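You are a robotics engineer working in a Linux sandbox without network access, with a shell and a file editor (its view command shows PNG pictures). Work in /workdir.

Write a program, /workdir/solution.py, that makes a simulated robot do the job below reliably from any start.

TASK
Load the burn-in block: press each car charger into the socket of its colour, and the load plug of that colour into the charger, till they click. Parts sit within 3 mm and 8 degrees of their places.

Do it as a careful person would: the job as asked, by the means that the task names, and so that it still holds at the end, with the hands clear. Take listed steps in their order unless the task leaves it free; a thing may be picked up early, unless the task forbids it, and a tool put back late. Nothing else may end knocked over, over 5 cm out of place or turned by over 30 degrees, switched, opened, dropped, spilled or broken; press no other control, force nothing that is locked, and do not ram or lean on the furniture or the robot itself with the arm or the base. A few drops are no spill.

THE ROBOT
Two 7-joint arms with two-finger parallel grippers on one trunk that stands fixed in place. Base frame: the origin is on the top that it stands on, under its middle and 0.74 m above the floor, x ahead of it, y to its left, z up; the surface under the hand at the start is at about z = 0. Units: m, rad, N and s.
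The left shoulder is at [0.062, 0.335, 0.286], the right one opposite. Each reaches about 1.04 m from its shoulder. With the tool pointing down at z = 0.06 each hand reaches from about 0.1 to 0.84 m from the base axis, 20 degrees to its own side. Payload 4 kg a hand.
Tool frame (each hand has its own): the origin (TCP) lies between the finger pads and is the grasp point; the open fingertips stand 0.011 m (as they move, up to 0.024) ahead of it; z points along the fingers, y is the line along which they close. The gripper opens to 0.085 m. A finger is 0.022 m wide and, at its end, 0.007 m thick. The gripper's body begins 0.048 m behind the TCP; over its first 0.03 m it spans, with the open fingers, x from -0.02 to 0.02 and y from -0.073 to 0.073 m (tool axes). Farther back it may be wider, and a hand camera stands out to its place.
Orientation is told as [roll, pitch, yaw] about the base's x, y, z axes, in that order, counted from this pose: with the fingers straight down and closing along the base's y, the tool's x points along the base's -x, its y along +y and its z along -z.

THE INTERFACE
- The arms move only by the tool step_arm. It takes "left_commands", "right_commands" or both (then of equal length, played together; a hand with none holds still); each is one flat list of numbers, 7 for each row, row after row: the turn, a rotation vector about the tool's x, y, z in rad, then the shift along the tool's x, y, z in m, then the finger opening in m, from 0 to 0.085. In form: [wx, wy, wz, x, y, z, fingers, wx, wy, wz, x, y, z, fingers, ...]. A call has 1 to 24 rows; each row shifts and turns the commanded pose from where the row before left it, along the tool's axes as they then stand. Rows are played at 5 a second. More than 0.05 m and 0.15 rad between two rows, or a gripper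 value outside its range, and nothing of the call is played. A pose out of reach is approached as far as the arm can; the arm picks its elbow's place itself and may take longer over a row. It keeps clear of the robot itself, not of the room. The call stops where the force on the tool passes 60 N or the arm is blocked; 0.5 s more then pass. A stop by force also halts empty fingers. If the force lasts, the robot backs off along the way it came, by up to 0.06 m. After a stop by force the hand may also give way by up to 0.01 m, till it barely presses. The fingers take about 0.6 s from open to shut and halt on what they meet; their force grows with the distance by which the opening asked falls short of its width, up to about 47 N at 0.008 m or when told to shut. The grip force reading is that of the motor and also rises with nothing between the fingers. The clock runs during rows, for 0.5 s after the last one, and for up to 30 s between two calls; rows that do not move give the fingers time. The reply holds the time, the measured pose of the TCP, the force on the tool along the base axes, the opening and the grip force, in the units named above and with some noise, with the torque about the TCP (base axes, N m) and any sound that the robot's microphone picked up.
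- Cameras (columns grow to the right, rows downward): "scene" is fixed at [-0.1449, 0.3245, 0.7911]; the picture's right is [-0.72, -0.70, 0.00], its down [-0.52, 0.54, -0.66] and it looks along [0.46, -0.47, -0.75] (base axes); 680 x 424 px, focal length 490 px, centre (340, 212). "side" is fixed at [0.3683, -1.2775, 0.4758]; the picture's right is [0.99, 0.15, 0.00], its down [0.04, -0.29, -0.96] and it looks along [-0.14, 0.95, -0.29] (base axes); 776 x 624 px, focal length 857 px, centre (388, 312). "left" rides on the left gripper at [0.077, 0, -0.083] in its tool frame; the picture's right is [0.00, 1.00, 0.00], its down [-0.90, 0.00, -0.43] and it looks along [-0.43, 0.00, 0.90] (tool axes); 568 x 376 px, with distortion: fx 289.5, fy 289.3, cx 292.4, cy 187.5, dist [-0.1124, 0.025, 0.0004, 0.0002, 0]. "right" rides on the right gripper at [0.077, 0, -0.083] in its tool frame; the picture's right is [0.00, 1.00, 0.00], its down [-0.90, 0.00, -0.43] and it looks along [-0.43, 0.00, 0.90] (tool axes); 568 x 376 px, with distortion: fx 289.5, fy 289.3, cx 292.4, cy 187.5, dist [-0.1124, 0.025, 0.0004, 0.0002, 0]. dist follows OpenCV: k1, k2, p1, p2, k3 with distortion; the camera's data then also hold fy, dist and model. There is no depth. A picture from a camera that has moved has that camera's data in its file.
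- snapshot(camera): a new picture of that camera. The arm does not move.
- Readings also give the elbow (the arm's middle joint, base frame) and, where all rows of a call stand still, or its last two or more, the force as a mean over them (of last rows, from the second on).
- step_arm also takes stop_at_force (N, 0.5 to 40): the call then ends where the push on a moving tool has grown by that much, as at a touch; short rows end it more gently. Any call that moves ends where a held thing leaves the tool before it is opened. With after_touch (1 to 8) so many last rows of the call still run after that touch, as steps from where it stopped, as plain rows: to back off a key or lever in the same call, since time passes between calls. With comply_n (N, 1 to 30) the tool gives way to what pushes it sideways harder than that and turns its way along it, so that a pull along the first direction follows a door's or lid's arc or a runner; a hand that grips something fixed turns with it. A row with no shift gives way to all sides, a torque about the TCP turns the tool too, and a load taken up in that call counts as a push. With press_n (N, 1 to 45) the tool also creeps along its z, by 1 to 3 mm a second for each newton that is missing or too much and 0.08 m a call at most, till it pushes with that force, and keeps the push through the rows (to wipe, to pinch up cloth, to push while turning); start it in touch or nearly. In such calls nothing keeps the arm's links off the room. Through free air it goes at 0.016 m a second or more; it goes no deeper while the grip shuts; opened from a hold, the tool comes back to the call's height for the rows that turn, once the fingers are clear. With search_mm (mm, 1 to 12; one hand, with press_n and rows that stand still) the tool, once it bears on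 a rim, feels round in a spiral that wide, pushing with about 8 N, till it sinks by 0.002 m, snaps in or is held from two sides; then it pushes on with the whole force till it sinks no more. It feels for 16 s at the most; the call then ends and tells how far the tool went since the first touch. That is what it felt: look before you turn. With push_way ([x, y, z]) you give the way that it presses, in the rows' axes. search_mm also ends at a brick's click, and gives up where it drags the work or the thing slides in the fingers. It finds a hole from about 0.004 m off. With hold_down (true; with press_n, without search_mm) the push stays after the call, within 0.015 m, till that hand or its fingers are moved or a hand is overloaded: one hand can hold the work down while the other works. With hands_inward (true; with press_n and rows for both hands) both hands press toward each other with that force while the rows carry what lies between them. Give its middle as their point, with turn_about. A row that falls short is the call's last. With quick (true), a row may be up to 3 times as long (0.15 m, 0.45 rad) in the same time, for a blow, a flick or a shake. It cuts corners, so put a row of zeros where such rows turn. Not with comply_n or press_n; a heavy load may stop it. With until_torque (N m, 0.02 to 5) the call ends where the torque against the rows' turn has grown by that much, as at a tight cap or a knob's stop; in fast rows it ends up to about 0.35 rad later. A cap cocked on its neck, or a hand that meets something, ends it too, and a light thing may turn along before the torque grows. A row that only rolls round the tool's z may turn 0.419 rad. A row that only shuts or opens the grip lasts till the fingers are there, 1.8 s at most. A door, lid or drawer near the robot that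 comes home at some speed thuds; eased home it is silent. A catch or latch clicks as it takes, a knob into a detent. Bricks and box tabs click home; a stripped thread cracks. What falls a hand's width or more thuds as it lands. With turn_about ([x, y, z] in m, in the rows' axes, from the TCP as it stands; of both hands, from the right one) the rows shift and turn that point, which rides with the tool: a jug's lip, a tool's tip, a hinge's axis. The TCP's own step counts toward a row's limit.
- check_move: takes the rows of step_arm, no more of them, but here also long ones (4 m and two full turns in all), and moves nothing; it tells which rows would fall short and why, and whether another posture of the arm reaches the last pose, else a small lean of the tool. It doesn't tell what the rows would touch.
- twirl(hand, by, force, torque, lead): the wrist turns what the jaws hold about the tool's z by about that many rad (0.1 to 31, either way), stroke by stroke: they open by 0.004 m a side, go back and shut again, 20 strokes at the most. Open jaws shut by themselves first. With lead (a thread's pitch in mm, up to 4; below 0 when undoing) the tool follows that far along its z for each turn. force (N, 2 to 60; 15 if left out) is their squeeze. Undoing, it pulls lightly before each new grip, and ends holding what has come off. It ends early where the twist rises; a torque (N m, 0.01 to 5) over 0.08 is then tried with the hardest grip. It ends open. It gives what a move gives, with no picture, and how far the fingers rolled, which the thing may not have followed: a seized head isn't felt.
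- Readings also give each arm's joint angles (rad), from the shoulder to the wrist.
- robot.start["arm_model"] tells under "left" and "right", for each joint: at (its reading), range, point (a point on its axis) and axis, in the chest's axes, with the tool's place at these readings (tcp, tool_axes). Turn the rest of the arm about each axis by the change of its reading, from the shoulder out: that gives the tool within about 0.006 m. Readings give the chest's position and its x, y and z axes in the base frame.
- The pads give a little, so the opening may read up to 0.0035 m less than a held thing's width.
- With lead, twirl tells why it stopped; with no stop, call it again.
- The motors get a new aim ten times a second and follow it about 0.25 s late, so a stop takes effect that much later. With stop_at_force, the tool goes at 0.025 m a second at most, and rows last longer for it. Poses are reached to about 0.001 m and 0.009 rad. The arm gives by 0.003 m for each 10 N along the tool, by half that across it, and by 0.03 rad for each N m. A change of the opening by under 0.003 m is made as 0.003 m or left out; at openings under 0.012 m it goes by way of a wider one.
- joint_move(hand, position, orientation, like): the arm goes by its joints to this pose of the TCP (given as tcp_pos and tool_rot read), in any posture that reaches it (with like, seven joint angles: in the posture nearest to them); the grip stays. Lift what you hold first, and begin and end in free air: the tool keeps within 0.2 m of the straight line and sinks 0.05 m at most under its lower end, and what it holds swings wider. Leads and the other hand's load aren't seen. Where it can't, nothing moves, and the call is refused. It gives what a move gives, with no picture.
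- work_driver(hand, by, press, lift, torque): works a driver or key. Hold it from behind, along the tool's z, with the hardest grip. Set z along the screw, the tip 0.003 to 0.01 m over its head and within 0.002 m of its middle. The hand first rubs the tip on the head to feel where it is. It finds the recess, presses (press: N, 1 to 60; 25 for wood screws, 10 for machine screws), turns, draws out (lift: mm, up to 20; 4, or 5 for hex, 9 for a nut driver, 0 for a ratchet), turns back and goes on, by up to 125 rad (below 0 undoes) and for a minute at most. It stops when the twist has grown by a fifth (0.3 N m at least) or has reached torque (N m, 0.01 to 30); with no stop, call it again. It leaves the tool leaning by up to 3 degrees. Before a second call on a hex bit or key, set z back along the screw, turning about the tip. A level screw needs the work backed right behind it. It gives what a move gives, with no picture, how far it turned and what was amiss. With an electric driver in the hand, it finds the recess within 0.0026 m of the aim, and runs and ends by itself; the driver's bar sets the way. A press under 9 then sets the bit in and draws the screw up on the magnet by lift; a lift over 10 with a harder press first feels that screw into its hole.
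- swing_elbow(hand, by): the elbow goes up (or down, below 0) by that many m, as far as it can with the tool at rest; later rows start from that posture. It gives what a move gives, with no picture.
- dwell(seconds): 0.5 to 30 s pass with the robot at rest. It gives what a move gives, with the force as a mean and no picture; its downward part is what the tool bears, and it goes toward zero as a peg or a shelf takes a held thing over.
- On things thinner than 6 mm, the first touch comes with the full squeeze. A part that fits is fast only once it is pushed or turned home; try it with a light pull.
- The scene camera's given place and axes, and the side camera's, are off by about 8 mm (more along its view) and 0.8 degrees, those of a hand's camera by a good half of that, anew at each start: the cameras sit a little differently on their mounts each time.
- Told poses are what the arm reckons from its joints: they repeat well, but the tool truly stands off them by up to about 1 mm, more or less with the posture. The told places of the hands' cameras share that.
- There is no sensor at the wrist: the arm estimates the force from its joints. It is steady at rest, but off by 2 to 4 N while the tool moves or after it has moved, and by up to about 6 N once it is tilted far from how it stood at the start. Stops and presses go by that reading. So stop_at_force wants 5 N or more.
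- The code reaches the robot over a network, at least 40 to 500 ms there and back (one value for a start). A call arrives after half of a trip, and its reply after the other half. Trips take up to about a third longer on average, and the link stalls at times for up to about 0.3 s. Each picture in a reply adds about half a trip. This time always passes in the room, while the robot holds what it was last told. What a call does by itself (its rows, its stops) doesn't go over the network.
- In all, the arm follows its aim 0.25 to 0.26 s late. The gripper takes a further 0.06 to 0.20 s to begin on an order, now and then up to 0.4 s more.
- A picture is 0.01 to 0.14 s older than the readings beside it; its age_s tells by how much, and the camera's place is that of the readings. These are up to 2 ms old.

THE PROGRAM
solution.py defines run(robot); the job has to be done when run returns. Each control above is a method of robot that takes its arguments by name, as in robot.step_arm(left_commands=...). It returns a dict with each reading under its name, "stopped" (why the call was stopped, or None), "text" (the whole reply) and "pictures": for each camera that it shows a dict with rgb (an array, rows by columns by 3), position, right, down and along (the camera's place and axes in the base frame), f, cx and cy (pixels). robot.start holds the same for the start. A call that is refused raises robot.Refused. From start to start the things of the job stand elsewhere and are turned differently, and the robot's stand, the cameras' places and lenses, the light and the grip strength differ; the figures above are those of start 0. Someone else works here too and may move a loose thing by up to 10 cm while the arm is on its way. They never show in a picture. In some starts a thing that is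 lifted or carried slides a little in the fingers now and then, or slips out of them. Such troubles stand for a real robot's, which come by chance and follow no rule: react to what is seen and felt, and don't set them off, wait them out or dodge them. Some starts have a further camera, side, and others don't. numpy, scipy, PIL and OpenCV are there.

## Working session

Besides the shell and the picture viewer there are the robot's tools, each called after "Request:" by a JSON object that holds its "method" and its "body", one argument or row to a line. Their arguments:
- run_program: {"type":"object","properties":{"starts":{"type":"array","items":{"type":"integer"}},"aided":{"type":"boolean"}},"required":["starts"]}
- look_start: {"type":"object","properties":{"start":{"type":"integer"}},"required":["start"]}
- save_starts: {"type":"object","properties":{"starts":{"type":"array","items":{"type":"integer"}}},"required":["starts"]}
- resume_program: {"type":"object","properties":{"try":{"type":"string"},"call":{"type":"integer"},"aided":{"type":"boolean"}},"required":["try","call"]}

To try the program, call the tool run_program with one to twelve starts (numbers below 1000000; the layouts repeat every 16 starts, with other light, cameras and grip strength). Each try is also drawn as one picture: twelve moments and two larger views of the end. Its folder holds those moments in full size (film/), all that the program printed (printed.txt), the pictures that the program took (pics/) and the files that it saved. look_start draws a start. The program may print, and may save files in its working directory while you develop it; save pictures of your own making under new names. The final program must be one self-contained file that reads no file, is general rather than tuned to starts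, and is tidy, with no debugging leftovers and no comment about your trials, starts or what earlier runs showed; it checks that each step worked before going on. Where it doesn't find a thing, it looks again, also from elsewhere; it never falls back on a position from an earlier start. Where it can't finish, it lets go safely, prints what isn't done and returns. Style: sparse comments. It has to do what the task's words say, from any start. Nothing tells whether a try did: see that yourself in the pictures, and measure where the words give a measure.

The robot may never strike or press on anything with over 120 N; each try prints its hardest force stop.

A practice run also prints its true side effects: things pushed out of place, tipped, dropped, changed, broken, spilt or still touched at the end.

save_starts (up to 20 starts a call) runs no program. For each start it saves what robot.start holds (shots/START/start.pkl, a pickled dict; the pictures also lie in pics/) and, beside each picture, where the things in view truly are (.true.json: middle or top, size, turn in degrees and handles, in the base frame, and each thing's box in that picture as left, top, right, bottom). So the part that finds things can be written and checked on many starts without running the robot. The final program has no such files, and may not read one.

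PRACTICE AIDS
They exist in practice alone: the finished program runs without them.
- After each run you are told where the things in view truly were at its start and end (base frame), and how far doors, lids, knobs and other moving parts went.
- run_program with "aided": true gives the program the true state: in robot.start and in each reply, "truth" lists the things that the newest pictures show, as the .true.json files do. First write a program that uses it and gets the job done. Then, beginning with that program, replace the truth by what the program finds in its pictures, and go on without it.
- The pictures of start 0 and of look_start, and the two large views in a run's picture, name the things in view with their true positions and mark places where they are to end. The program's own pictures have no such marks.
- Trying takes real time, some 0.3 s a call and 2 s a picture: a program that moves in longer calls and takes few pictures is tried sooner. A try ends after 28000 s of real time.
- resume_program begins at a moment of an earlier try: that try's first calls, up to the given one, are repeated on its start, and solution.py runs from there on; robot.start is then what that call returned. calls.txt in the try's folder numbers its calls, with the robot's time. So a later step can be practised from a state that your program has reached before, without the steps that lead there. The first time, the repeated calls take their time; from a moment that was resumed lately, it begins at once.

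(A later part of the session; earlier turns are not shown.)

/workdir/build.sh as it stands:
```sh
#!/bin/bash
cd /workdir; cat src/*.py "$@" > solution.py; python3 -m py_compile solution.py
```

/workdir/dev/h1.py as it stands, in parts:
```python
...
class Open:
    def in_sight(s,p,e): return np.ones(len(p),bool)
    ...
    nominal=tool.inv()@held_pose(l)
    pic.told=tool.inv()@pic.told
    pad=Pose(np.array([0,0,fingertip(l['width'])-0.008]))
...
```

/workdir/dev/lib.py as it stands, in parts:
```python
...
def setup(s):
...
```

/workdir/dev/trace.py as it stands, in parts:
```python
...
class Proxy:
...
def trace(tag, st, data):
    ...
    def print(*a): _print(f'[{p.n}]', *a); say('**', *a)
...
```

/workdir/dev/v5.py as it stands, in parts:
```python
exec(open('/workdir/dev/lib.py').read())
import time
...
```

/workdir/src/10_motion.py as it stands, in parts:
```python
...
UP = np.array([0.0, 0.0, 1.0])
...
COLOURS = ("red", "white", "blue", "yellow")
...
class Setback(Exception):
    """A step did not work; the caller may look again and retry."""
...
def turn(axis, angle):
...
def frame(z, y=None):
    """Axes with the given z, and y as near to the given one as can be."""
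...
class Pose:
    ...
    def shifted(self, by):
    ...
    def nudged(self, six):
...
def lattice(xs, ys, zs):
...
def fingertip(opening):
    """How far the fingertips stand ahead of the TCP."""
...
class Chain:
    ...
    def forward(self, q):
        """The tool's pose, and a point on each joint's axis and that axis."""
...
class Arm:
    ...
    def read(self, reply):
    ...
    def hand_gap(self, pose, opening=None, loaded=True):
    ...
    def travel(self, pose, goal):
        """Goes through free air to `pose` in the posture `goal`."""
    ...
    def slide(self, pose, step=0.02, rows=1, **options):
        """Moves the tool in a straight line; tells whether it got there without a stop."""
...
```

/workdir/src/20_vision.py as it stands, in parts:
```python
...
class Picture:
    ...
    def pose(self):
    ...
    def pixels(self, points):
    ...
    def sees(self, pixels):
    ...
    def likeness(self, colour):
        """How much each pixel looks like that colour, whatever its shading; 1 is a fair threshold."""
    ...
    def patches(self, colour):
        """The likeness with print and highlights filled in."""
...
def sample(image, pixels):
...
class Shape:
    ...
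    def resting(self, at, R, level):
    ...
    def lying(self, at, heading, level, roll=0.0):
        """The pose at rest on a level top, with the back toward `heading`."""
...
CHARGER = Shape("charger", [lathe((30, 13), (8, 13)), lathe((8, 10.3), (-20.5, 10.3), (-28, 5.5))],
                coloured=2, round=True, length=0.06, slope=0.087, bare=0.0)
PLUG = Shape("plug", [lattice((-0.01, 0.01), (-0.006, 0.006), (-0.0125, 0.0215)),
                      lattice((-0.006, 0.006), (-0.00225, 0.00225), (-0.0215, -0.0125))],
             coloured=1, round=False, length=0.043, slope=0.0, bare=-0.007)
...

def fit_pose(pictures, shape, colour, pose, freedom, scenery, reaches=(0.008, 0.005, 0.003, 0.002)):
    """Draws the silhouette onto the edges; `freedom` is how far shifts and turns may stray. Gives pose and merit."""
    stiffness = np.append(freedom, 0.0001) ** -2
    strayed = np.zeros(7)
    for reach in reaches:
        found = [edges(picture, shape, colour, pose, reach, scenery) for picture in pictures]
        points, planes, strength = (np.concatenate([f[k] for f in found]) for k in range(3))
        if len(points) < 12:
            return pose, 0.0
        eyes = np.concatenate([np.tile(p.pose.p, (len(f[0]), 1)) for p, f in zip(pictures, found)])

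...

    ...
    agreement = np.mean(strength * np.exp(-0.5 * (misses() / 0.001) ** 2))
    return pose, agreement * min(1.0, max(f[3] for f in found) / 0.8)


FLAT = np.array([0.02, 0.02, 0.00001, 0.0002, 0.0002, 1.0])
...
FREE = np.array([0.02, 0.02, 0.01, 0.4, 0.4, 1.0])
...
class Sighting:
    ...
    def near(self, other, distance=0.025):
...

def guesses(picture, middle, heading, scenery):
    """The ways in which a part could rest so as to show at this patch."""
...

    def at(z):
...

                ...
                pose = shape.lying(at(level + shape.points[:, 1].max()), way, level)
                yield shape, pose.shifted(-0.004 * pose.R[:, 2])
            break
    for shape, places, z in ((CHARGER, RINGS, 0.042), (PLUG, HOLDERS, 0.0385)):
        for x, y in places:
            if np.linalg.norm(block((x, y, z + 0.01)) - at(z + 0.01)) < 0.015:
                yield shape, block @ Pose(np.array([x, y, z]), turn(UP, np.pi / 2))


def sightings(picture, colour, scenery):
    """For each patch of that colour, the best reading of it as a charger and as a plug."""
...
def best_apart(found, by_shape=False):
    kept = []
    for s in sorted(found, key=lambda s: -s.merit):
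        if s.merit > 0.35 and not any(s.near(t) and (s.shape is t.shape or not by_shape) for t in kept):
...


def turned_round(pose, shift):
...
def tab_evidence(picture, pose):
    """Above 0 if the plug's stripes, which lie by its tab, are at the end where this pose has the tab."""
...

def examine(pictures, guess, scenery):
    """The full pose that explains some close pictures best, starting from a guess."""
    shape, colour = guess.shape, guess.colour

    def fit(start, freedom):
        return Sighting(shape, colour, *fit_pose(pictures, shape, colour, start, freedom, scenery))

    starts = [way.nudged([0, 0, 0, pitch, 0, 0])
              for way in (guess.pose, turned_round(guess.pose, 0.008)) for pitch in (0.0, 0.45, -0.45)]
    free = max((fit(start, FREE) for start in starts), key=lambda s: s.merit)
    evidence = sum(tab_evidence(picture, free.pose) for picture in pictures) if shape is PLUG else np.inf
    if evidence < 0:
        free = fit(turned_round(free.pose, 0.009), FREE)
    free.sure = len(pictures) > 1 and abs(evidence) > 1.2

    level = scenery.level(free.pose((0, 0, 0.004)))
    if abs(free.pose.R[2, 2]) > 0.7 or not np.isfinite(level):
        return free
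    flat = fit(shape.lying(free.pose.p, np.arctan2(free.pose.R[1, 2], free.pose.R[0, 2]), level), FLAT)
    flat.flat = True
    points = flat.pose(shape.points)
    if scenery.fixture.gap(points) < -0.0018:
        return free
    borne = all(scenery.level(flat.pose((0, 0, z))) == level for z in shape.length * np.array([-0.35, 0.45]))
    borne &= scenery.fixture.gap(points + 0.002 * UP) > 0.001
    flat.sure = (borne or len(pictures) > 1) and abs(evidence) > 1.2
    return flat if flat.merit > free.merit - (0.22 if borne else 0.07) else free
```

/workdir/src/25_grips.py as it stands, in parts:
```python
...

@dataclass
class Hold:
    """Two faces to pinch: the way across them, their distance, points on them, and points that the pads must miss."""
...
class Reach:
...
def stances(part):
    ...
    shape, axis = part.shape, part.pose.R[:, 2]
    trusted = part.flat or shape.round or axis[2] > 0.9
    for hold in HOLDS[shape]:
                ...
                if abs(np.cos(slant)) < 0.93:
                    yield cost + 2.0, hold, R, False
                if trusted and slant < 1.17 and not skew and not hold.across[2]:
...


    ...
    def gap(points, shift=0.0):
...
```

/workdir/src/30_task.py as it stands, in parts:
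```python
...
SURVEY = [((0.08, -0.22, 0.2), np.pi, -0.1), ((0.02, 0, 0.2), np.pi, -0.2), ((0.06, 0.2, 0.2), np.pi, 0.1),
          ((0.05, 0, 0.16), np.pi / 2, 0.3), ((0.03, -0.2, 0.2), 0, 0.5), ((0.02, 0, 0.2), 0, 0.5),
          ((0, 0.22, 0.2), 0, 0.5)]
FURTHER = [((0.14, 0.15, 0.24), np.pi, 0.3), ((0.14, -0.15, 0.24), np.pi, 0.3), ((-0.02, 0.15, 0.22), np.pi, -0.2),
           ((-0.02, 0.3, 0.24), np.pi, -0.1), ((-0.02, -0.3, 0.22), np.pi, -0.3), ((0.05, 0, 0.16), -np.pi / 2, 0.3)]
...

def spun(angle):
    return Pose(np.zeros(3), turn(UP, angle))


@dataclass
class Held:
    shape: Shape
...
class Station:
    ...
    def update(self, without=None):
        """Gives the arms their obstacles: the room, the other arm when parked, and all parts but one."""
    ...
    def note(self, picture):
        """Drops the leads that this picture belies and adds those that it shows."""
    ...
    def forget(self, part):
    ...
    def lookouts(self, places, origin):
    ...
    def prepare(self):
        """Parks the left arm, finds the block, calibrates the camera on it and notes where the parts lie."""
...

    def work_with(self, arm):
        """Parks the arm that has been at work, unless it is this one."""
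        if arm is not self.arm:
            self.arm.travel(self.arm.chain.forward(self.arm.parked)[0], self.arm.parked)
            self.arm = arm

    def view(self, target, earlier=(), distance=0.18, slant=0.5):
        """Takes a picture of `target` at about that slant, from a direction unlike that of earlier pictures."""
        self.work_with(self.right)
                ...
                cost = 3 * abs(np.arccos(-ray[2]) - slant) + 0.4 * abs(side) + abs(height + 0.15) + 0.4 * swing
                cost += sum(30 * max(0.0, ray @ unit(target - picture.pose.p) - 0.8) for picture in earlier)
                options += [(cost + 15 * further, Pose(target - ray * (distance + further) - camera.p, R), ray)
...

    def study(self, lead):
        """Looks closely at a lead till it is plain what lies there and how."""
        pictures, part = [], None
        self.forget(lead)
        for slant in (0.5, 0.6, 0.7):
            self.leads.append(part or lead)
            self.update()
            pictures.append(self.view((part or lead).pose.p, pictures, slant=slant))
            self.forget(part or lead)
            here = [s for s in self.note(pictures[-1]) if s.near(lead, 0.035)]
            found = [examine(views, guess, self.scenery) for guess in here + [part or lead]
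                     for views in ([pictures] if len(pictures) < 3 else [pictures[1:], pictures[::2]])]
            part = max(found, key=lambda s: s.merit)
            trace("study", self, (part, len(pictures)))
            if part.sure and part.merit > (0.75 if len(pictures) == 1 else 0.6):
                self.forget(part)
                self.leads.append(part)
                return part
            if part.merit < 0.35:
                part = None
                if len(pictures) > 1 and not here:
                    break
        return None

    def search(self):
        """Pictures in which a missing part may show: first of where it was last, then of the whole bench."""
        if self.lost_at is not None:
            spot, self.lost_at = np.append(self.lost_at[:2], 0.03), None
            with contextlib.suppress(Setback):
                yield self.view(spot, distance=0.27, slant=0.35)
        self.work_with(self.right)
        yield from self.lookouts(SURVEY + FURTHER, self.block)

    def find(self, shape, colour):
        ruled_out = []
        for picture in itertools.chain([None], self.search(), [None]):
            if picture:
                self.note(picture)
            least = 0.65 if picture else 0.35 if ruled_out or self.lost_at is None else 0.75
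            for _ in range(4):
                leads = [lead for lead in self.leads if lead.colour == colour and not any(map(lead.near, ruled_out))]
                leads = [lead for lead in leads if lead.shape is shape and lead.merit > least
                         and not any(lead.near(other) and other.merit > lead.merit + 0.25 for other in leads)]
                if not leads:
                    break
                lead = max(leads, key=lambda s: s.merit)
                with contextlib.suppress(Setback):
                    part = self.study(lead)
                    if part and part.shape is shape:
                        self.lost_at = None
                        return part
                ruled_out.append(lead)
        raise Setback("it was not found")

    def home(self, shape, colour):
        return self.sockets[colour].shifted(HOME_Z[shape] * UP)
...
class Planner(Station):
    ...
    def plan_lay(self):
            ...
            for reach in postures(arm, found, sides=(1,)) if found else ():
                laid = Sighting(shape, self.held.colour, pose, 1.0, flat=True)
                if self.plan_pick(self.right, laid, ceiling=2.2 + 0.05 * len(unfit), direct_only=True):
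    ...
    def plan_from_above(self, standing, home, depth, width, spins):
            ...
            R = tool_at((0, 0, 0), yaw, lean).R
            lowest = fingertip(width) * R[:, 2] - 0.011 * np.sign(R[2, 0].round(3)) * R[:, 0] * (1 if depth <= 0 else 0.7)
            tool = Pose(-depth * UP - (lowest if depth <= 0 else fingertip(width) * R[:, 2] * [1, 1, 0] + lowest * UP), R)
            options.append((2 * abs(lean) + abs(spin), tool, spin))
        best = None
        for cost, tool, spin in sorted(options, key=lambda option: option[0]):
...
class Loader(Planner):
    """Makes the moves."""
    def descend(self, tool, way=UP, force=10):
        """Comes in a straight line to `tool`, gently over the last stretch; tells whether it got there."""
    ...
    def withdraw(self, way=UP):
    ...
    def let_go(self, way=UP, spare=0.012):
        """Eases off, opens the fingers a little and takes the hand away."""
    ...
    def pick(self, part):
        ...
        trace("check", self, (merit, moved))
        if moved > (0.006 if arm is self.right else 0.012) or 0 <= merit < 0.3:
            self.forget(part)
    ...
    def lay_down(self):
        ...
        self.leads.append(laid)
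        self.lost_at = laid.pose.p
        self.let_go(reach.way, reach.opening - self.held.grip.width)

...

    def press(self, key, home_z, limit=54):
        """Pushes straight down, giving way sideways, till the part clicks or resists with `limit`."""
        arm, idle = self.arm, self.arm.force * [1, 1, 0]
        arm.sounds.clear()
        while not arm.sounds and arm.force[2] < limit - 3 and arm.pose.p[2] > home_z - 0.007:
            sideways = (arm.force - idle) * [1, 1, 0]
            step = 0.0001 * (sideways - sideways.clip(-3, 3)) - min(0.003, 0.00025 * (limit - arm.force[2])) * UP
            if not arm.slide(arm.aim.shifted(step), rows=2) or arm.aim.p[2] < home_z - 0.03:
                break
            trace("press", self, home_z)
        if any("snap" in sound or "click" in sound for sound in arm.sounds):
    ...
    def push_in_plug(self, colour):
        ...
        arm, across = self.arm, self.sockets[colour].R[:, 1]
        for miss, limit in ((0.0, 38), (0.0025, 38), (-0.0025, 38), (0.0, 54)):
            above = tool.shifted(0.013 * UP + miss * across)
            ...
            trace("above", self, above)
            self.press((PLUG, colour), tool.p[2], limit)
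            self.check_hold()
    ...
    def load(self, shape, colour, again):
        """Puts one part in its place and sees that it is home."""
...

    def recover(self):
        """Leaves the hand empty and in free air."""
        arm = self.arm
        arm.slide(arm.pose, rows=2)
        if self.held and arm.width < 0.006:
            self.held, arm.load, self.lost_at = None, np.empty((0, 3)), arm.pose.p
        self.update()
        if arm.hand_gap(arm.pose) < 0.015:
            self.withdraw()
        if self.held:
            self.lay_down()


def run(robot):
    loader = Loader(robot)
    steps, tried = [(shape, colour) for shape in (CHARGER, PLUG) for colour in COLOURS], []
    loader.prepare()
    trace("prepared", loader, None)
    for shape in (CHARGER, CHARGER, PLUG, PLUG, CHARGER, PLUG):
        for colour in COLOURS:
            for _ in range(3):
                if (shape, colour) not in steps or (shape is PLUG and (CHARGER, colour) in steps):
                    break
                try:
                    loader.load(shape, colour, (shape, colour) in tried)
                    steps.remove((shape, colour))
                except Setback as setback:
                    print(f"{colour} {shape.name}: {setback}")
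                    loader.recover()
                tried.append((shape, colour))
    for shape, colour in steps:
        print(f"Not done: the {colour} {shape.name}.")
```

```bash
cd /workdir && sed -i 's/    pic.told=tool.inv()@pic.told/    pic.patches(col); pic.told=tool.inv()@pic.told/' dev/h1.py && python dev/h1.py 016_start0 017_start1 017_start2 017_start3 017_start4 018_start0 018_start1
```

```text
0160 36 rc side true tilt 0 err 0.9 | m0 0.65  -1.4deg tip 1.7 | best 0.65  -1.4deg tip 1.7
0160 79 wc back true tilt 11 err 4.5 | m0 0.43   4.2deg tip 5.2 | best 0.43   4.2deg tip 5.2
0160 102 bc side true tilt 0 err 0.8 | m0 0.69  -2.0deg tip 2.0 | best 0.69  -2.0deg tip 2.0
0160 191 yc side true tilt 0 err 1.8 | m0 0.55  -3.7deg tip 4.3 | best 0.56  -8.9deg tip 7.8
0160 261 rp side true tilt 0 err 0.9 | m0 0.00   0.0deg tip 0.0 | best 0.23  14.0deg tip 6.6
0160 303 bp back true tilt 0 err 1.9 | m0 0.48  -1.8deg tip 0.7 | best 0.53   8.0deg tip 6.7
0160 328 yp side true tilt 0 err 0.9 | m0 0.00   0.0deg tip 0.0 | best 0.00  46.4deg tip21.2
0160 352 wc back true tilt 0 err 0.5 | m0 0.52 -12.0deg tip10.4 | best 0.53 -12.5deg tip10.7
0160 411 wp back true tilt 0 err 1.7 | m0 0.57  -3.0deg tip 0.9 | best 0.58  -4.4deg tip 2.1
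0171 68 wc side true tilt 39 err 24.3 | m0 0.30  -1.5deg tip 2.2 | best 0.61 -45.7deg tip36.5
0171 123 yc side true tilt 1 err 1.3 | m0 0.63   0.3deg tip 1.1 | best 0.63   0.3deg tip 1.1
0171 196 yp back true tilt 0 err 2.3 | m0 0.58  -1.0deg tip 0.7 | best 0.67  10.1deg tip 8.5
0171 221 rc back true tilt 0 err 2.2 | m0 0.50 -13.7deg tip12.0 | best 0.51 -14.3deg tip12.4
0171 277 rp side true tilt 0 err 1.0 | m0 0.00   0.0deg tip 0.0 | best 0.03  47.6deg tip21.5
0172 35 rc back true tilt 0 err 1.0 | m0 0.41  -0.2deg tip 0.5 | best 0.46 -24.5deg tip20.5
0172 101 wc side true tilt 0 err 1.3 | m0 0.61  -0.6deg tip 1.8 | best 0.61  -0.6deg tip 1.8
0172 165 bc side true tilt 1 err 1.4 | m0 0.59  -0.2deg tip 1.6 | best 0.59  -0.2deg tip 1.6
0172 245 rp back true tilt 0 err 1.1 | m0 0.67   2.3deg tip 3.0 | best 0.67   2.3deg tip 3.0
0172 289 wp side true tilt 0 err 0.9 | m0 0.00   0.0deg tip 0.0 | best 0.00   0.0deg tip 0.0
0172 336 bp back true tilt 0 err 0.4 | m0 0.45  -0.5deg tip 0.6 | best 0.69   7.6deg tip 6.3
0172 384 yc side true tilt 8 err 3.7 | m0 0.56  -8.5deg tip 7.0 | best 0.62 -11.2deg tip11.1
0172 425 yc side true tilt 1 err 1.4 | m0 0.62  -0.4deg tip 1.9 | best 0.62  -0.4deg tip 1.9
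0172 494 yp back true tilt 0 err 2.0 | m0 0.59   1.4deg tip 2.6 | best 0.59   2.8deg tip 3.7
0173 36 rc side true tilt 2 err 1.2 | m0 0.57  -0.8deg tip 0.8 | best 0.57  -0.8deg tip 0.8
0173 100 wc back true tilt 1 err 2.9 | m0 0.42  -1.4deg tip 0.2 | best 0.48 -17.4deg tip14.2
0173 171 bc back true tilt 1 err 1.4 | m0 0.37   1.8deg tip 2.0 | best 0.53 -15.0deg tip13.6
0173 314 wp side true tilt 0 err 2.0 | m0 0.00   0.0deg tip 0.0 | best 0.09  48.0deg tip21.8
0173 338 bp back true tilt 0 err 2.3 | m0 0.62   9.3deg tip 7.6 | best 0.62  10.0deg tip 8.1
0173 397 yc side true tilt 1 err 2.4 | m0 0.70   0.5deg tip 2.5 | best 0.70   0.5deg tip 2.5
0173 477 yp side true tilt 0 err 2.1 | m0 0.00   0.0deg tip 0.0 | best 0.00   0.0deg tip 0.0
0173 503 rp back true tilt 1 err 3.4 | m0 0.56  -0.9deg tip 1.9 | best 0.56  -0.9deg tip 1.9
0174 41 rc side true tilt 1 err 1.9 | m0 0.65  -1.5deg tip 2.4 | best 0.65  -1.5deg tip 2.4
0174 104 wc back true tilt 0 err 0.9 | m0 0.52   1.3deg tip 2.7 | best 0.53   9.9deg tip10.9
0174 155 bc side true tilt 0 err 0.9 | m0 0.61  -2.3deg tip 2.1 | best 0.61  -2.3deg tip 2.1
0174 226 yc side true tilt 0 err 0.6 | m0 0.62  -1.5deg tip 2.0 | best 0.62  -1.5deg tip 2.0
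0174 289 rp back true tilt 0 err 0.6 | m0 0.56   2.0deg tip 2.4 | best 0.56   2.0deg tip 2.4
0174 313 wp side true tilt 0 err 0.6 | m0 0.00   0.0deg tip 0.0 | best 0.00  28.6deg tip13.0
0174 337 bp back true tilt 0 err 0.3 | m0 0.48  -1.4deg tip 0.5 | best 0.69  10.6deg tip 8.4
0174 385 yp back true tilt 0 err 1.2 | m0 0.56  -0.4deg tip 0.8 | best 0.68  10.7deg tip 8.6
0180 35 rc side true tilt 0 err 1.5 | m0 0.65  -0.7deg tip 1.8 | best 0.65  -0.7deg tip 1.8
0180 79 wc back true tilt 0 err 0.7 | m0 0.40  -0.6deg tip 1.1 | best 0.40  -0.6deg tip 1.1
0180 126 bc side true tilt 0 err 1.6 | m0 0.80  -1.3deg tip 2.2 | best 0.80  -1.3deg tip 2.2
0180 199 yc back true tilt 0 err 1.4 | m0 0.30  -1.2deg tip 1.3 | best 0.39 -30.2deg tip24.5
0180 272 rp side true tilt 0 err 0.9 | m0 0.38  -3.4deg tip 3.5 | best 0.40 -21.2deg tip13.0
0180 299 wp back true tilt 0 err 0.2 | m0 0.50  -1.8deg tip 0.6 | best 0.61  13.9deg tip11.0
0180 343 bp back true tilt 0 err 1.2 | m0 0.40  -6.5deg tip 3.0 | best 0.45   8.9deg tip 7.4
0180 371 yp back true tilt 0 err 1.3 | m0 0.43   0.5deg tip 2.0 | best 0.72   9.0deg tip 7.6
0181 35 rc side true tilt 1 err 2.9 | m0 0.59  -2.5deg tip 3.2 | best 0.62  -9.8deg tip 7.3
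0181 99 wc side true tilt 1 err 1.4 | m0 0.50   1.8deg tip 2.1 | best 0.50   1.8deg tip 2.1
0181 181 bc side true tilt 1 err 1.4 | m0 0.60  -1.1deg tip 2.3 | best 0.62  -9.5deg tip 6.8
0181 243 yc back true tilt 1 err 2.6 | m0 0.35   0.6deg tip 1.3 | best 0.49 -16.8deg tip15.0
0181 370 wp side true tilt 1 err 1.6 | m0 0.28   0.6deg tip 1.8 | best 0.33  12.7deg tip 7.1
0181 396 bp side true tilt 0 err 1.1 | m0 0.30  -2.3deg tip 2.0 | best 0.33 -24.0deg tip14.6
0181 445 yp back true tilt 0 err 1.8 | m0 0.44   0.5deg tip 2.0 | best 0.54   3.2deg tip 3.4
0181 694 rp side true tilt 0 err 2.1 | m0 0.32  -0.3deg tip 1.5 | best 0.32 -10.6deg tip 6.5
```

```bash
cd /workdir && python - <<'E'
import pickle,glob
for f in sorted(glob.glob('runs/01[678]*/log.pkl')):
    d=pickle.load(open(f,'rb')); last={}; out=[]
    for l in d['log']:
        for t in (l.get('reply') or {}).get('truth') or []:
            if t['name'] in('burn-in block','burn-in pallet'):
                v=(tuple(t['centre']),t['yaw'])
                if last.get(t['name'])!=v: out.append((l['n'],t['name'][8:],*v)); last[t['name']]=v
    print(f[5:15],out[:10])
print([t for t in d['start']['truth'] if 'block' in t['name'] or 'pallet' in t['name']])
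E
```

```text
016_start0 [(1, 'block', (0.235, -0.13, 0.038), -90.0), (1, 'pallet', (0.31, -0.13, 0.019), -90.0)]
017_start1 [(1, 'block', (0.285, -0.23, 0.038), -90.0), (1, 'pallet', (0.36, -0.23, 0.019), -90.0)]
017_start2 [(1, 'block', (0.285, -0.13, 0.038), -90.0), (1, 'pallet', (0.36, -0.13, 0.019), -90.0)]
017_start3 [(1, 'pallet', (0.31, -0.23, 0.019), -90.0), (1, 'block', (0.235, -0.23, 0.038), -90.0)]
017_start4 [(1, 'pallet', (0.31, -0.18, 0.019), -90.0), (1, 'block', (0.235, -0.18, 0.038), -90.0)]
018_start0 [(1, 'block', (0.235, -0.13, 0.038), -90.0), (1, 'pallet', (0.31, -0.13, 0.019), -90.0)]
018_start1 [(1, 'block', (0.285, -0.23, 0.038), -90.0), (1, 'pallet', (0.36, -0.23, 0.019), -90.0), (377, 'block', (0.285, -0.229, 0.038), -90.0)]
[{'name': 'burn-in block', 'centre': [0.285, -0.23, 0.038], 'size': [0.25, 0.075, 0.051], 'yaw': -90.0, 'tilt': 0, 'foot_top_z': [0.012, 0.063]}, {'name': 'burn-in pallet', 'centre': [0.36, -0.23, 0.019], 'size': [0.62, 0.32, 0.038], 'yaw': -90.0, 'tilt': 0, 'foot_top_z': [0.0, 0.038]}]
```

```bash
cd /workdir && cat dev/v5.py && cat > dev/w1.py <<'E'
exec(open('/workdir/dev/lib.py').read())
rows=[]
for s in range(16):
    L,P,sc=setup(s)
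    T=[L[i]['tag'] for i in range(12,28,2)]
    cols=[]
    for k,t in enumerate(T):
        c=np.array(t['centre']); v={col:np.median([sample(p.patches(col),p.pixels(c)[None,None])[0,0] for p in P if p.sees(p.pixels(c)) and sc.in_sight(c[None]+[0,0,.012],p.pose.p).all()]) for col in COLOURS[::2]+('yellow',)}
        cols.append(max(v,key=v.get) if max(v.values())>0.7 else 'white')
    for i,p in enumerate(P):
        for x in sightings(p,'white',sc):
            k=np.argmin([np.linalg.norm(x.pose.p[:2]-t['centre'][:2]) for t in T])
            if np.linalg.norm(x.pose.p[:2]-T[k]['centre'][:2])<0.025:
                px=p.pixels(x.pose(lattice([-.004,0,.004],[0],np.linspace(-.008,.016,7))))[None]
                tint=max(np.median(sample(p.likeness(c),px)) for c in ('red','blue','yellow'))
                rows.append((s,i,cols[k],x.merit,tint))
w=np.array([r[4] for r in rows if r[2]=='white']); print('white tint',np.percentile(w,[50,90,99,100]).round(2),len(w))
print([(r[0],r[1],r[2],round(r[3],2),round(float(r[4]),2)) for r in rows if r[2]!='white'])
E
OMP_NUM_THREADS=1 python dev/w1.py
```

```text
exec(open('/workdir/dev/lib.py').read())
import time
for s in map(int,sys.argv[1:]):
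    L,P,sc=setup(s)
    parts=[l['tag'] for l in L[12::2]]
    rows={i:[] for i in range(len(parts))}; false=[]
    t0=time.time(); ims=[]
    for k,p in enumerate(P[:12]):
        S=[x for c in COLOURS for x in sightings(p,c,sc)]
        ims.append(draw(p,[(x.shape,x.pose,f'{x.colour[0]}{x.merit:.2f}') for x in S]))
        for x in S:
            d=[np.linalg.norm(x.pose.p[:2]-t['centre'][:2]) for t in parts]; i=int(np.argmin(d))
            if d[i]<0.02: rows[i].append(f"{k}{x.colour[0]}{'' if x.shape.name in parts[i]['name'] else '!'}:{x.merit:.2f}")
            else: false.append((x.merit,f"{k}{x.colour[0]}{x.shape.name[0]}:{x.merit:.2f}@{np.round(sc.block.inv()(x.pose.p)*1000).astype(int)}"))
    print('start',s,'%.1fs'%(time.time()-t0))
    for i in rows: print('  ',parts[i]['name'][-4:],parts[i]['tilt'],' '.join(rows[i]))
    print('   FALSE',len(false),[f[1] for f in sorted(false)[::-1][:5]])
tile(ims,3)
white tint [0.04 0.1  0.18 0.28] 668
[(2, 12, 'yellow', np.float64(0.47), 0.01), (2, 12, 'yellow', np.float64(0.37), 0.01), (4, 1, 'yellow', np.float64(0.48), 0.03), (4, 3, 'yellow', np.float64(0.55), 0.1), (4, 3, 'yellow', np.float64(0.46), 0.06), (4, 6, 'yellow', np.float64(0.47), 0.1), (4, 6, 'yellow', np.float64(0.36), -0.0), (4, 18, 'yellow', np.float64(0.69), 0.59), (5, 4, 'blue', np.float64(0.43), 0.28), (7, 7, 'yellow', np.float64(0.51), 0.38), (7, 7, 'yellow', np.float64(0.36), 0.35), (8, 16, 'yellow', np.float64(0.46), 0.5), (8, 18, 'red', np.float64(0.42), -0.14), (9, 14, 'red', np.float64(0.36), -0.16), (10, 9, 'blue', np.float64(0.5), -0.02), (10, 16, 'red', np.float64(0.44), 0.0), (10, 16, 'red', np.float64(0.41), 0.72), (12, 1, 'red', np.float64(0.36), -0.03), (12, 13, 'yellow', np.float64(0.58), 0.39), (12, 13, 'yellow', np.float64(0.36), 0.01),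 (12, 14, 'yellow', np.float64(0.38), 0.67), (13, 7, 'yellow', np.float64(0.48), 0.04), (13, 7, 'yellow', np.float64(0.41), 0.04), (13, 8, 'yellow', np.float64(0.48), 0.03), (13, 14, 'red', np.float64(0.36), 0.04), (13, 17, 'yellow', np.float64(0.54), 0.01), (14, 14, 'blue', np.float64(0.47), 0.21), (14, 17, 'red', np.float64(0.68), 0.43), (14, 17, 'red', np.float64(0.38), 0.27), (15, 13, 'red', np.float64(0.46), -0.04), (15, 14, 'red', np.float64(0.44), -0.05)]
```

```bash
cd /workdir && python - <<'E'
def sub(p,old,new):
    s=open(p).read(); assert s.count(old)==1,(p,old[:60],s.count(old)); open(p,'w').write(s.replace(old,new))
V='src/20_vision.py'; G='src/25_grips.py'; T='src/30_task.py'
sub(V,'''def fit_pose(pictures''','''def tint(pictures, pose):
    """How much colour shows on a part; glare can make a coloured one look almost white."""
    spots = pose(lattice([-0.004, 0, 0.004], [0], np.linspace(-0.008, 0.016, 7)))[None]
    return max(np.median([sample(picture.likeness(colour), picture.pixels(spots)) for picture in pictures])
               for colour in COLOURS if colour != "white")


def fit_pose(pictures''')
sub(V,'''    return pose, agreement * min(''','''    if colour == "white":
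        agreement *= np.clip((0.55 - tint(pictures, pose)) / 0.3, 0, 1)
    return pose, agreement * min(''')
sub(V,'''                yield shape, pose.shifted(-0.004 * pose.R[:, 2])
            break
''','''                yield shape, pose.shifted(-0.004 * pose.R[:, 2])
            yield CHARGER, CHARGER.resting(at(level + 0.026), frame(-UP), level)
            for yaw in np.arange(4) * np.pi / 4:
                yield PLUG, PLUG.resting(at(level + 0.017), turn(UP, yaw) @ frame(-UP), level)
            break
''')
s=open(V).read()
i=s.index('def examine(')
s=s[:i]+'''def examine(pictures, guess, scenery):
    """The full pose that explains some close pictures best, starting from a guess."""
    shape, colour = guess.shape, guess.colour
    rolls = (0.0,) if shape.round else (0.0, np.pi / 2)

    def fit(start, freedom):
        return Sighting(shape, colour, *fit_pose(pictures, shape, colour, start, freedom, scenery))

    def facing_right(part, freedom):
        evidence = sum(tab_evidence(picture, part.pose) for picture in pictures) if shape is PLUG else np.inf
        part = fit(turned_round(part.pose, 0.009), freedom) if evidence < 0 else part
        part.sure = abs(evidence) > 1.2
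        return part

    ways = [guess.pose] + [turned_round(guess.pose, 0.008)] * shape.round
    starts = [way.nudged([0, 0, 0, pitch, 0, 0]) @ spun(roll)
              for way in ways for pitch in (0.0, 0.45, -0.45) for roll in rolls]
    free = facing_right(max((fit(start, FREE) for start in starts), key=merit_of), FREE)
    free.sure &= len(pictures) > 1
    level = scenery.level(free.pose((0, 0, 0.004)))
    if abs(free.pose.R[2, 2]) > 0.7 or not np.isfinite(level):
        return free

    heading = np.arctan2(free.pose.R[1, 2], free.pose.R[0, 2])
    flat, *rivals = sorted((fit(shape.lying(free.pose.p, heading, level, roll), FLAT) for roll in rolls),
                           key=merit_of, reverse=True)
    flat = facing_right(flat, FLAT)
    points = flat.pose(shape.points)
    if scenery.fixture.gap(points) < -0.0018:
        return free
    borne = all(scenery.level(flat.pose((0, 0, z))) == level for z in shape.length * np.array([-0.35, 0.45]))
    borne &= scenery.fixture.gap(points + 0.002 * UP) > 0.001
    flat.flat = True
    flat.sure &= len(pictures) > 1 or (borne and all(rival.merit < flat.merit - 0.1 for rival in rivals))
    return flat if flat.merit > free.merit - (0.22 if borne else 0.07) else free
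'''
s=s.replace('''def guesses(''','''def merit_of(sighting):
    return sighting.merit


def guesses(''').replace("sorted(found, key=lambda s: -s.merit)","sorted(found, key=merit_of, reverse=True)")
open(V,'w').write(s)
sub(T,'''def spun(angle):
    return Pose(np.zeros(3), turn(UP, angle))


''','')
sub('src/10_motion.py','''@dataclass
class Solid:''','''def spun(angle):
    return Pose(np.zeros(3), turn(UP, angle))


@dataclass
class Solid:''')
sub(G,'trusted = part.flat or shape.round or axis[2] > 0.9','trusted = part.sure and (part.flat or shape.round or axis[2] > 0.9)')
sub(G,'yield cost + 2.0, hold, R, False','yield cost + 2.0 + 3 * max(0.0, abs(slant - np.pi / 2) - 0.8), hold, R, False')
sub(T,'Sighting(shape, self.held.colour, pose, 1.0, flat=True)','Sighting(shape, self.held.colour, pose, 1.0, flat=True, sure=True)')
sub(T,'''distance=0.18, slant=0.5):
        """Takes a picture of `target` at about that slant, from a direction unlike that of earlier pictures."""''',
'''distance=0.18, slant=0.5, along=UP):
        """Takes a picture of `target` at about that slant, from a direction like `along` and unlike earlier ones."""''')
sub(T,'''                cost += sum(30 *''','''                cost += 2 * (1 - abs(ray @ along))
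                cost += sum(30 *''')
s=open(T).read()
i=s.index('    def study('); j=s.index('    def search(')
s=s[:i]+'''    def study(self, lead):
        """Looks closely at a lead till it is plain what lies there and how; gives that, or None."""
        pictures, part = [], lead
        self.forget(lead)
        for slant in (0.5, 0.6, 0.7):
            guess = part if part.merit > 0.35 else lead
            self.leads.append(guess)
            self.update()
            face = UP if guess.shape.round else guess.pose.R[:, 1]
            pictures.append(self.view(guess.pose.p, pictures, slant=slant, along=face))
            self.forget(guess)
            here = [s for s in self.note(pictures[-1]) if s.near(lead, 0.035)]
            sets = [pictures] if len(pictures) < 3 else [pictures[1:], pictures[::2]]
            part = max((examine(views, s, self.scenery) for s in here + [guess] for views in sets), key=merit_of)
            trace("study", self, (part, len(pictures)))
            if (part.sure or len(pictures) == 3) and part.merit > (0.75 if len(pictures) == 1 else 0.6):
                self.forget(part)
                self.leads.append(part)
                return part
            if part.merit < 0.35 and len(pictures) > 1 and not here:
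                break
        return None

'''+s[j:]
i=s.index('    def search('); j=s.index('    def home(')
s=s[:i]+'''    def search(self):
        """Looks at what is known, at where a part was lost and at the whole bench, giving the merit worth a look."""
        if self.lost_at is not None:
            spot, self.lost_at = np.append(self.lost_at[:2], 0.03), None
            with contextlib.suppress(Setback):
                self.note(self.view(spot, distance=0.27, slant=0.35))
        yield 0.6
        self.work_with(self.right)
        for picture in self.lookouts(SURVEY + FURTHER, self.block):
            self.note(picture)
            yield 0.6
        yield 0.35

    def find(self, shape, colour):
        ruled_out = []
        for least in self.search():
            for _ in range(4):
                leads = [lead for lead in self.leads if lead.colour == colour and not any(map(lead.near, ruled_out))]
                leads = [lead for lead in leads if lead.shape is shape and lead.merit > least
                         and not any(lead.near(other) and other.merit > lead.merit + 0.25 for other in leads)]
                if not leads:
                    break
                ruled_out.append(max(leads, key=merit_of))
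                with contextlib.suppress(Setback):
                    part = self.study(ruled_out[-1])
                    if part and part.shape is shape:
                        return part
        raise Setback("it was not found")

'''+s[j:]
open(T,'w').write(s)
sub(T,'''        self.lost_at = laid.pose.p
''','')
sub(T,'''            lowest = fingertip(width) * R[:, 2] - 0.011 * np.sign(R[2, 0].round(3)) * R[:, 0] * (1 if depth <= 0 else 0.7)
            tool = Pose(-depth * UP - (lowest if depth <= 0 else fingertip(width) * R[:, 2] * [1, 1, 0] + lowest * UP), R)
            options.append((2 * abs(lean) + abs(spin), tool, spin))
''','''            tip, edge = fingertip(width) * R[:, 2], -0.011 * np.sign(R[2, 0].round(3)) * R[:, 0]
            contact = tip + (0.7 * edge * UP if width else edge)
            options.append((2 * abs(lean) + abs(spin), Pose(-depth * UP - contact, R), spin))
''')
sub(T,'or 0 <= merit < 0.3:','or merit < 0.3:')
sub(T,'''        for miss, limit in ((0.0, 38), (0.0025, 38), (-0.0025, 38), (0.0, 54)):''','''        for miss in (0.0, 0.0025, -0.0025):''')
sub(T,"self.press((PLUG, colour), tool.p[2], limit)","self.press((PLUG, colour), tool.p[2], rim=0.0078)")
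sub(T,'''    def press(self, key, home_z, limit=54):
        """Pushes straight down, giving way sideways, till the part clicks or resists with `limit`."""''','''    def press(self, key, home_z, rim=np.inf):
        """Pushes straight down, giving way sideways, till the part clicks; less hard while it is `rim` too high."""''')
sub(T,'''        while not arm.sounds and arm.force[2] < limit - 3 and arm.pose.p[2] > home_z - 0.007:
            sideways = (arm.force - idle) * [1, 1, 0]
            step = 0.0001 * (sideways - sideways.clip(-3, 3)) - min(0.003, 0.00025 * (limit - arm.force[2])) * UP
            if not arm.slide(arm.aim.shifted(step), rows=2) or arm.aim.p[2] < home_z - 0.03:
                break
''','''        while not arm.sounds and arm.pose.p[2] > home_z - 0.007 and arm.aim.p[2] > home_z - 0.03:
            spare = (32 if arm.pose.p[2] > home_z + rim else 55) - arm.force[2]
            sideways = (arm.force - idle) * [1, 1, 0]
            step = 0.0001 * (sideways - sideways.clip(-3, 3)) - min(0.003, 0.00025 * spare) * UP
            if spare < 3 or not arm.slide(arm.aim.shifted(step), rows=2):
                break
''')
s=open(T).read()
i=s.index('    def recover(')
s=s[:i]+'''    def recover(self):
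        """Leaves the hand empty and in free air."""
        arm = self.arm
        for _ in range(3):
            with contextlib.suppress(Setback):
                arm.slide(arm.pose, rows=2)
                if self.held and arm.width < 0.006:
                    self.held, arm.load, self.lost_at = None, np.empty((0, 3)), arm.pose.p
                self.update()
                if arm.hand_gap(arm.pose) < 0.015:
                    self.withdraw()
                if self.held:
                    self.lay_down()
                return
        self.lost_at = arm.pose.p
        self.descend(arm.pose.shifted(-arm.pose.p[2] * UP), force=7)
        self.let_go()

    def load_all(self, steps):
        """Works through the steps, striking off those that are done; what fails is tried again later."""
        tried = set()
        for shape, colour in itertools.product((CHARGER, CHARGER, PLUG, PLUG, CHARGER, PLUG), COLOURS):
            for _ in range(3):
                if (shape, colour) not in steps or (shape is PLUG and (CHARGER, colour) in steps):
                    break
                try:
                    self.load(shape, colour, (shape, colour) in tried)
                    steps.remove((shape, colour))
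                except Setback as setback:
                    print(f"Retrying the {colour} {shape.name}: {setback}")
                    self.recover()
                tried.add((shape, colour))


def run(robot):
    loader = Loader(robot)
    steps = list(itertools.product((CHARGER, PLUG), COLOURS))
    try:
        loader.prepare()
        trace("prepared", loader, None)
        loader.load_all(steps)
        loader.park()
    except Setback as setback:
        print(f"Stopped: {setback}")
    for shape, colour in steps:
        print(f"Not done: the {colour} {shape.name}.")
'''
open(T,'w').write(s)
sub(T,'''    def work_with(self, arm):
        """Parks the arm that has been at work, unless it is this one."""
        if arm is not self.arm:
            self.arm.travel(self.arm.chain.forward(self.arm.parked)[0], self.arm.parked)
            self.arm = arm
''','''    def park(self):
        self.arm.travel(self.arm.chain.forward(self.arm.parked)[0], self.arm.parked)

    def work_with(self, arm):
        if arm is not self.arm:
            self.park()
            self.arm = arm
''')
E
cat > dev/e1.py <<'E'
# examine on the logged close pairs: single and double view, all layouts
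exec(open('/workdir/dev/lib.py').read())
import time
for s in map(int,sys.argv[1:]):
    L,P,sc=setup(s); out=[]; t0=time.time()
    for i in range(12,28,2):
        t=L[i]['tag']; c=np.array(t['centre']); txt=t['name'][-4:]+str(t['tilt'])
        for V in (P[i:i+1],P[i+1:i+2],P[i:i+2]):
            S=[x for p in V for col in COLOURS for x in sightings(p,col,sc) if np.linalg.norm(x.pose.p[:2]-c[:2])<0.025]
            e=max((examine(V,g,sc) for g in best_apart(S,True)),key=merit_of,default=None)
            if not e: txt+=' none'; continue
            err=np.linalg.norm(e.pose.p-c)*1000; bad=err>3.2 or e.shape.name not in t['name']
            txt+=f" {e.merit:.2f}{'f' if e.flat else ''}{'S' if e.sure else ''}"+(f'!!{err:.0f}' if bad and e.sure else f'!{err:.0f}' if bad else '')
        out.append(txt)
    print(s,'|'.join(o for o in out if '!' in o or 'none' in o or not o.endswith('S')),f'[{time.time()-t0:.0f}s]',flush=True)
E
export OMP_NUM_THREADS=1; python dev/e1.py 0 1 2 3 4 5 6 7 > /tmp/a.txt & python dev/e1.py 8 9 10 11 12 13 14 15 > /tmp/b.txt; wait; cat /tmp/a.txt /tmp/b.txt
```

```text
0 plug109 0.97 0.89!4 0.92S|plug90 0.97 0.97!5 0.87fS|plug90 0.89!11 0.95fS 0.80fS [11s]
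1 plug103 0.99!5 0.93!11 0.86S|plug90 0.97fS 0.77!12 0.77fS [11s]
2 plug110 0.99!3 0.89!7 0.92S|plug90 none 0.93f 0.90fS [10s]
3 plug105 0.90 0.97!5 0.92S|plug90 0.85fS 0.92f!4 0.71fS [11s]
4 plug90 0.96fS 0.96!7 0.81fS [11s]
5 plug125 0.95!12 0.98!6 0.88S|plug71 0.96!3 0.95!4 0.92S [11s]
6 plug90 0.98f 0.97!11 0.85fS|plug110 0.77!7 0.94 0.85S|rger5 0.81!3 none 0.89S [12s]
7  [12s]
8 plug90 0.98 0.95!4 0.94S!!3|plug90 none 0.91f 0.92fS|plug90 0.97fS 0.87fS!!3 0.80fS|rger85 0.95fS 0.73!40 0.86fS [12s]
9 plug90 0.79f!5 0.96fS 0.82fS [12s]
10 rger85 0.83fS 0.67!43 0.75fS [12s]
11 plug63 0.99!4 0.95 0.95S|plug90 0.98!9 0.98f 0.85fS|plug97 0.97fS!!4 0.77fS!!4 0.78fS!!3 [9s]
12 plug90 0.96f 0.95!8 0.84fS|plug90 0.92f 0.97!5 0.88fS [10s]
13 plug90 0.58!30 0.88fS 0.86fS|plug90 0.96!4 0.96f 0.89fS|plug90 0.99fS 0.86fS!!4 0.84fS [10s]
14 plug90 0.85!29 0.95fS 0.62fS|plug90 0.84fS 0.40!16 0.81fS [9s]
15 plug97 0.96f 0.98!8 0.90S|plug90 0.83fS 0.83f!5 0.74fS [11s]
```

```bash
cd /workdir && cat > dev/sum.py <<'E'
import sys,glob,re,numpy as np
for pat in sys.argv[1:]:
  for f in sorted(glob.glob(f'/workdir/runs/{pat}*/trace.txt')):
    print('==',f.split('/')[-2]); L=open(f).read().split('\n'); peak=[]
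    for k,l in enumerate(L):
        show=l.startswith('**') and 'STOP' not in l or 'pressed False' in l or 'plan left' in l
        v=lambda pat: np.array(re.search(pat+r'\(([-\d.,]+)\)',l).group(1).split(','),float)
        if ' hover ' in l and 'err' in l: show|=np.linalg.norm(v('err '))>3.2 or int(re.search(r'tilt (\d+)',l).group(1))>3
        if ' hover ' in l and 'err' not in l: show=True
        if ' study ' in l and k+1<len(L) and ' plan ' in L[k+1]: show|='true' not in l or np.linalg.norm(v(r'true [a-z ]+'))>3.2 or '?' in l
        if ' check ' in l: m=re.search(r'm([\d.]+) moved ([\d.]+)',l); show|=float(m.group(1))<0.6 or float(m.group(2))>3
        if '] slot ' in l: show|=0.45<float(l.split()[3])<0.8
        if '] plug ' in l: show|=0.3<float(l.split()[3][1:])<0.5
        if '] turned ' in l: show|=float(l.split()[3])>0.7 and abs(float(l.split()[4][:-3]))>3
        if 'pressed True' in l: peak.append(max(int(x) for x in re.findall(r':(-?\d+)',l)))
        if show: print('  ',l[:150].replace('; the commanded pose is now the measured one',''))
    print('   peaks',peak)
E
./build.sh dev/trace.py
```

```text
(no output)
```

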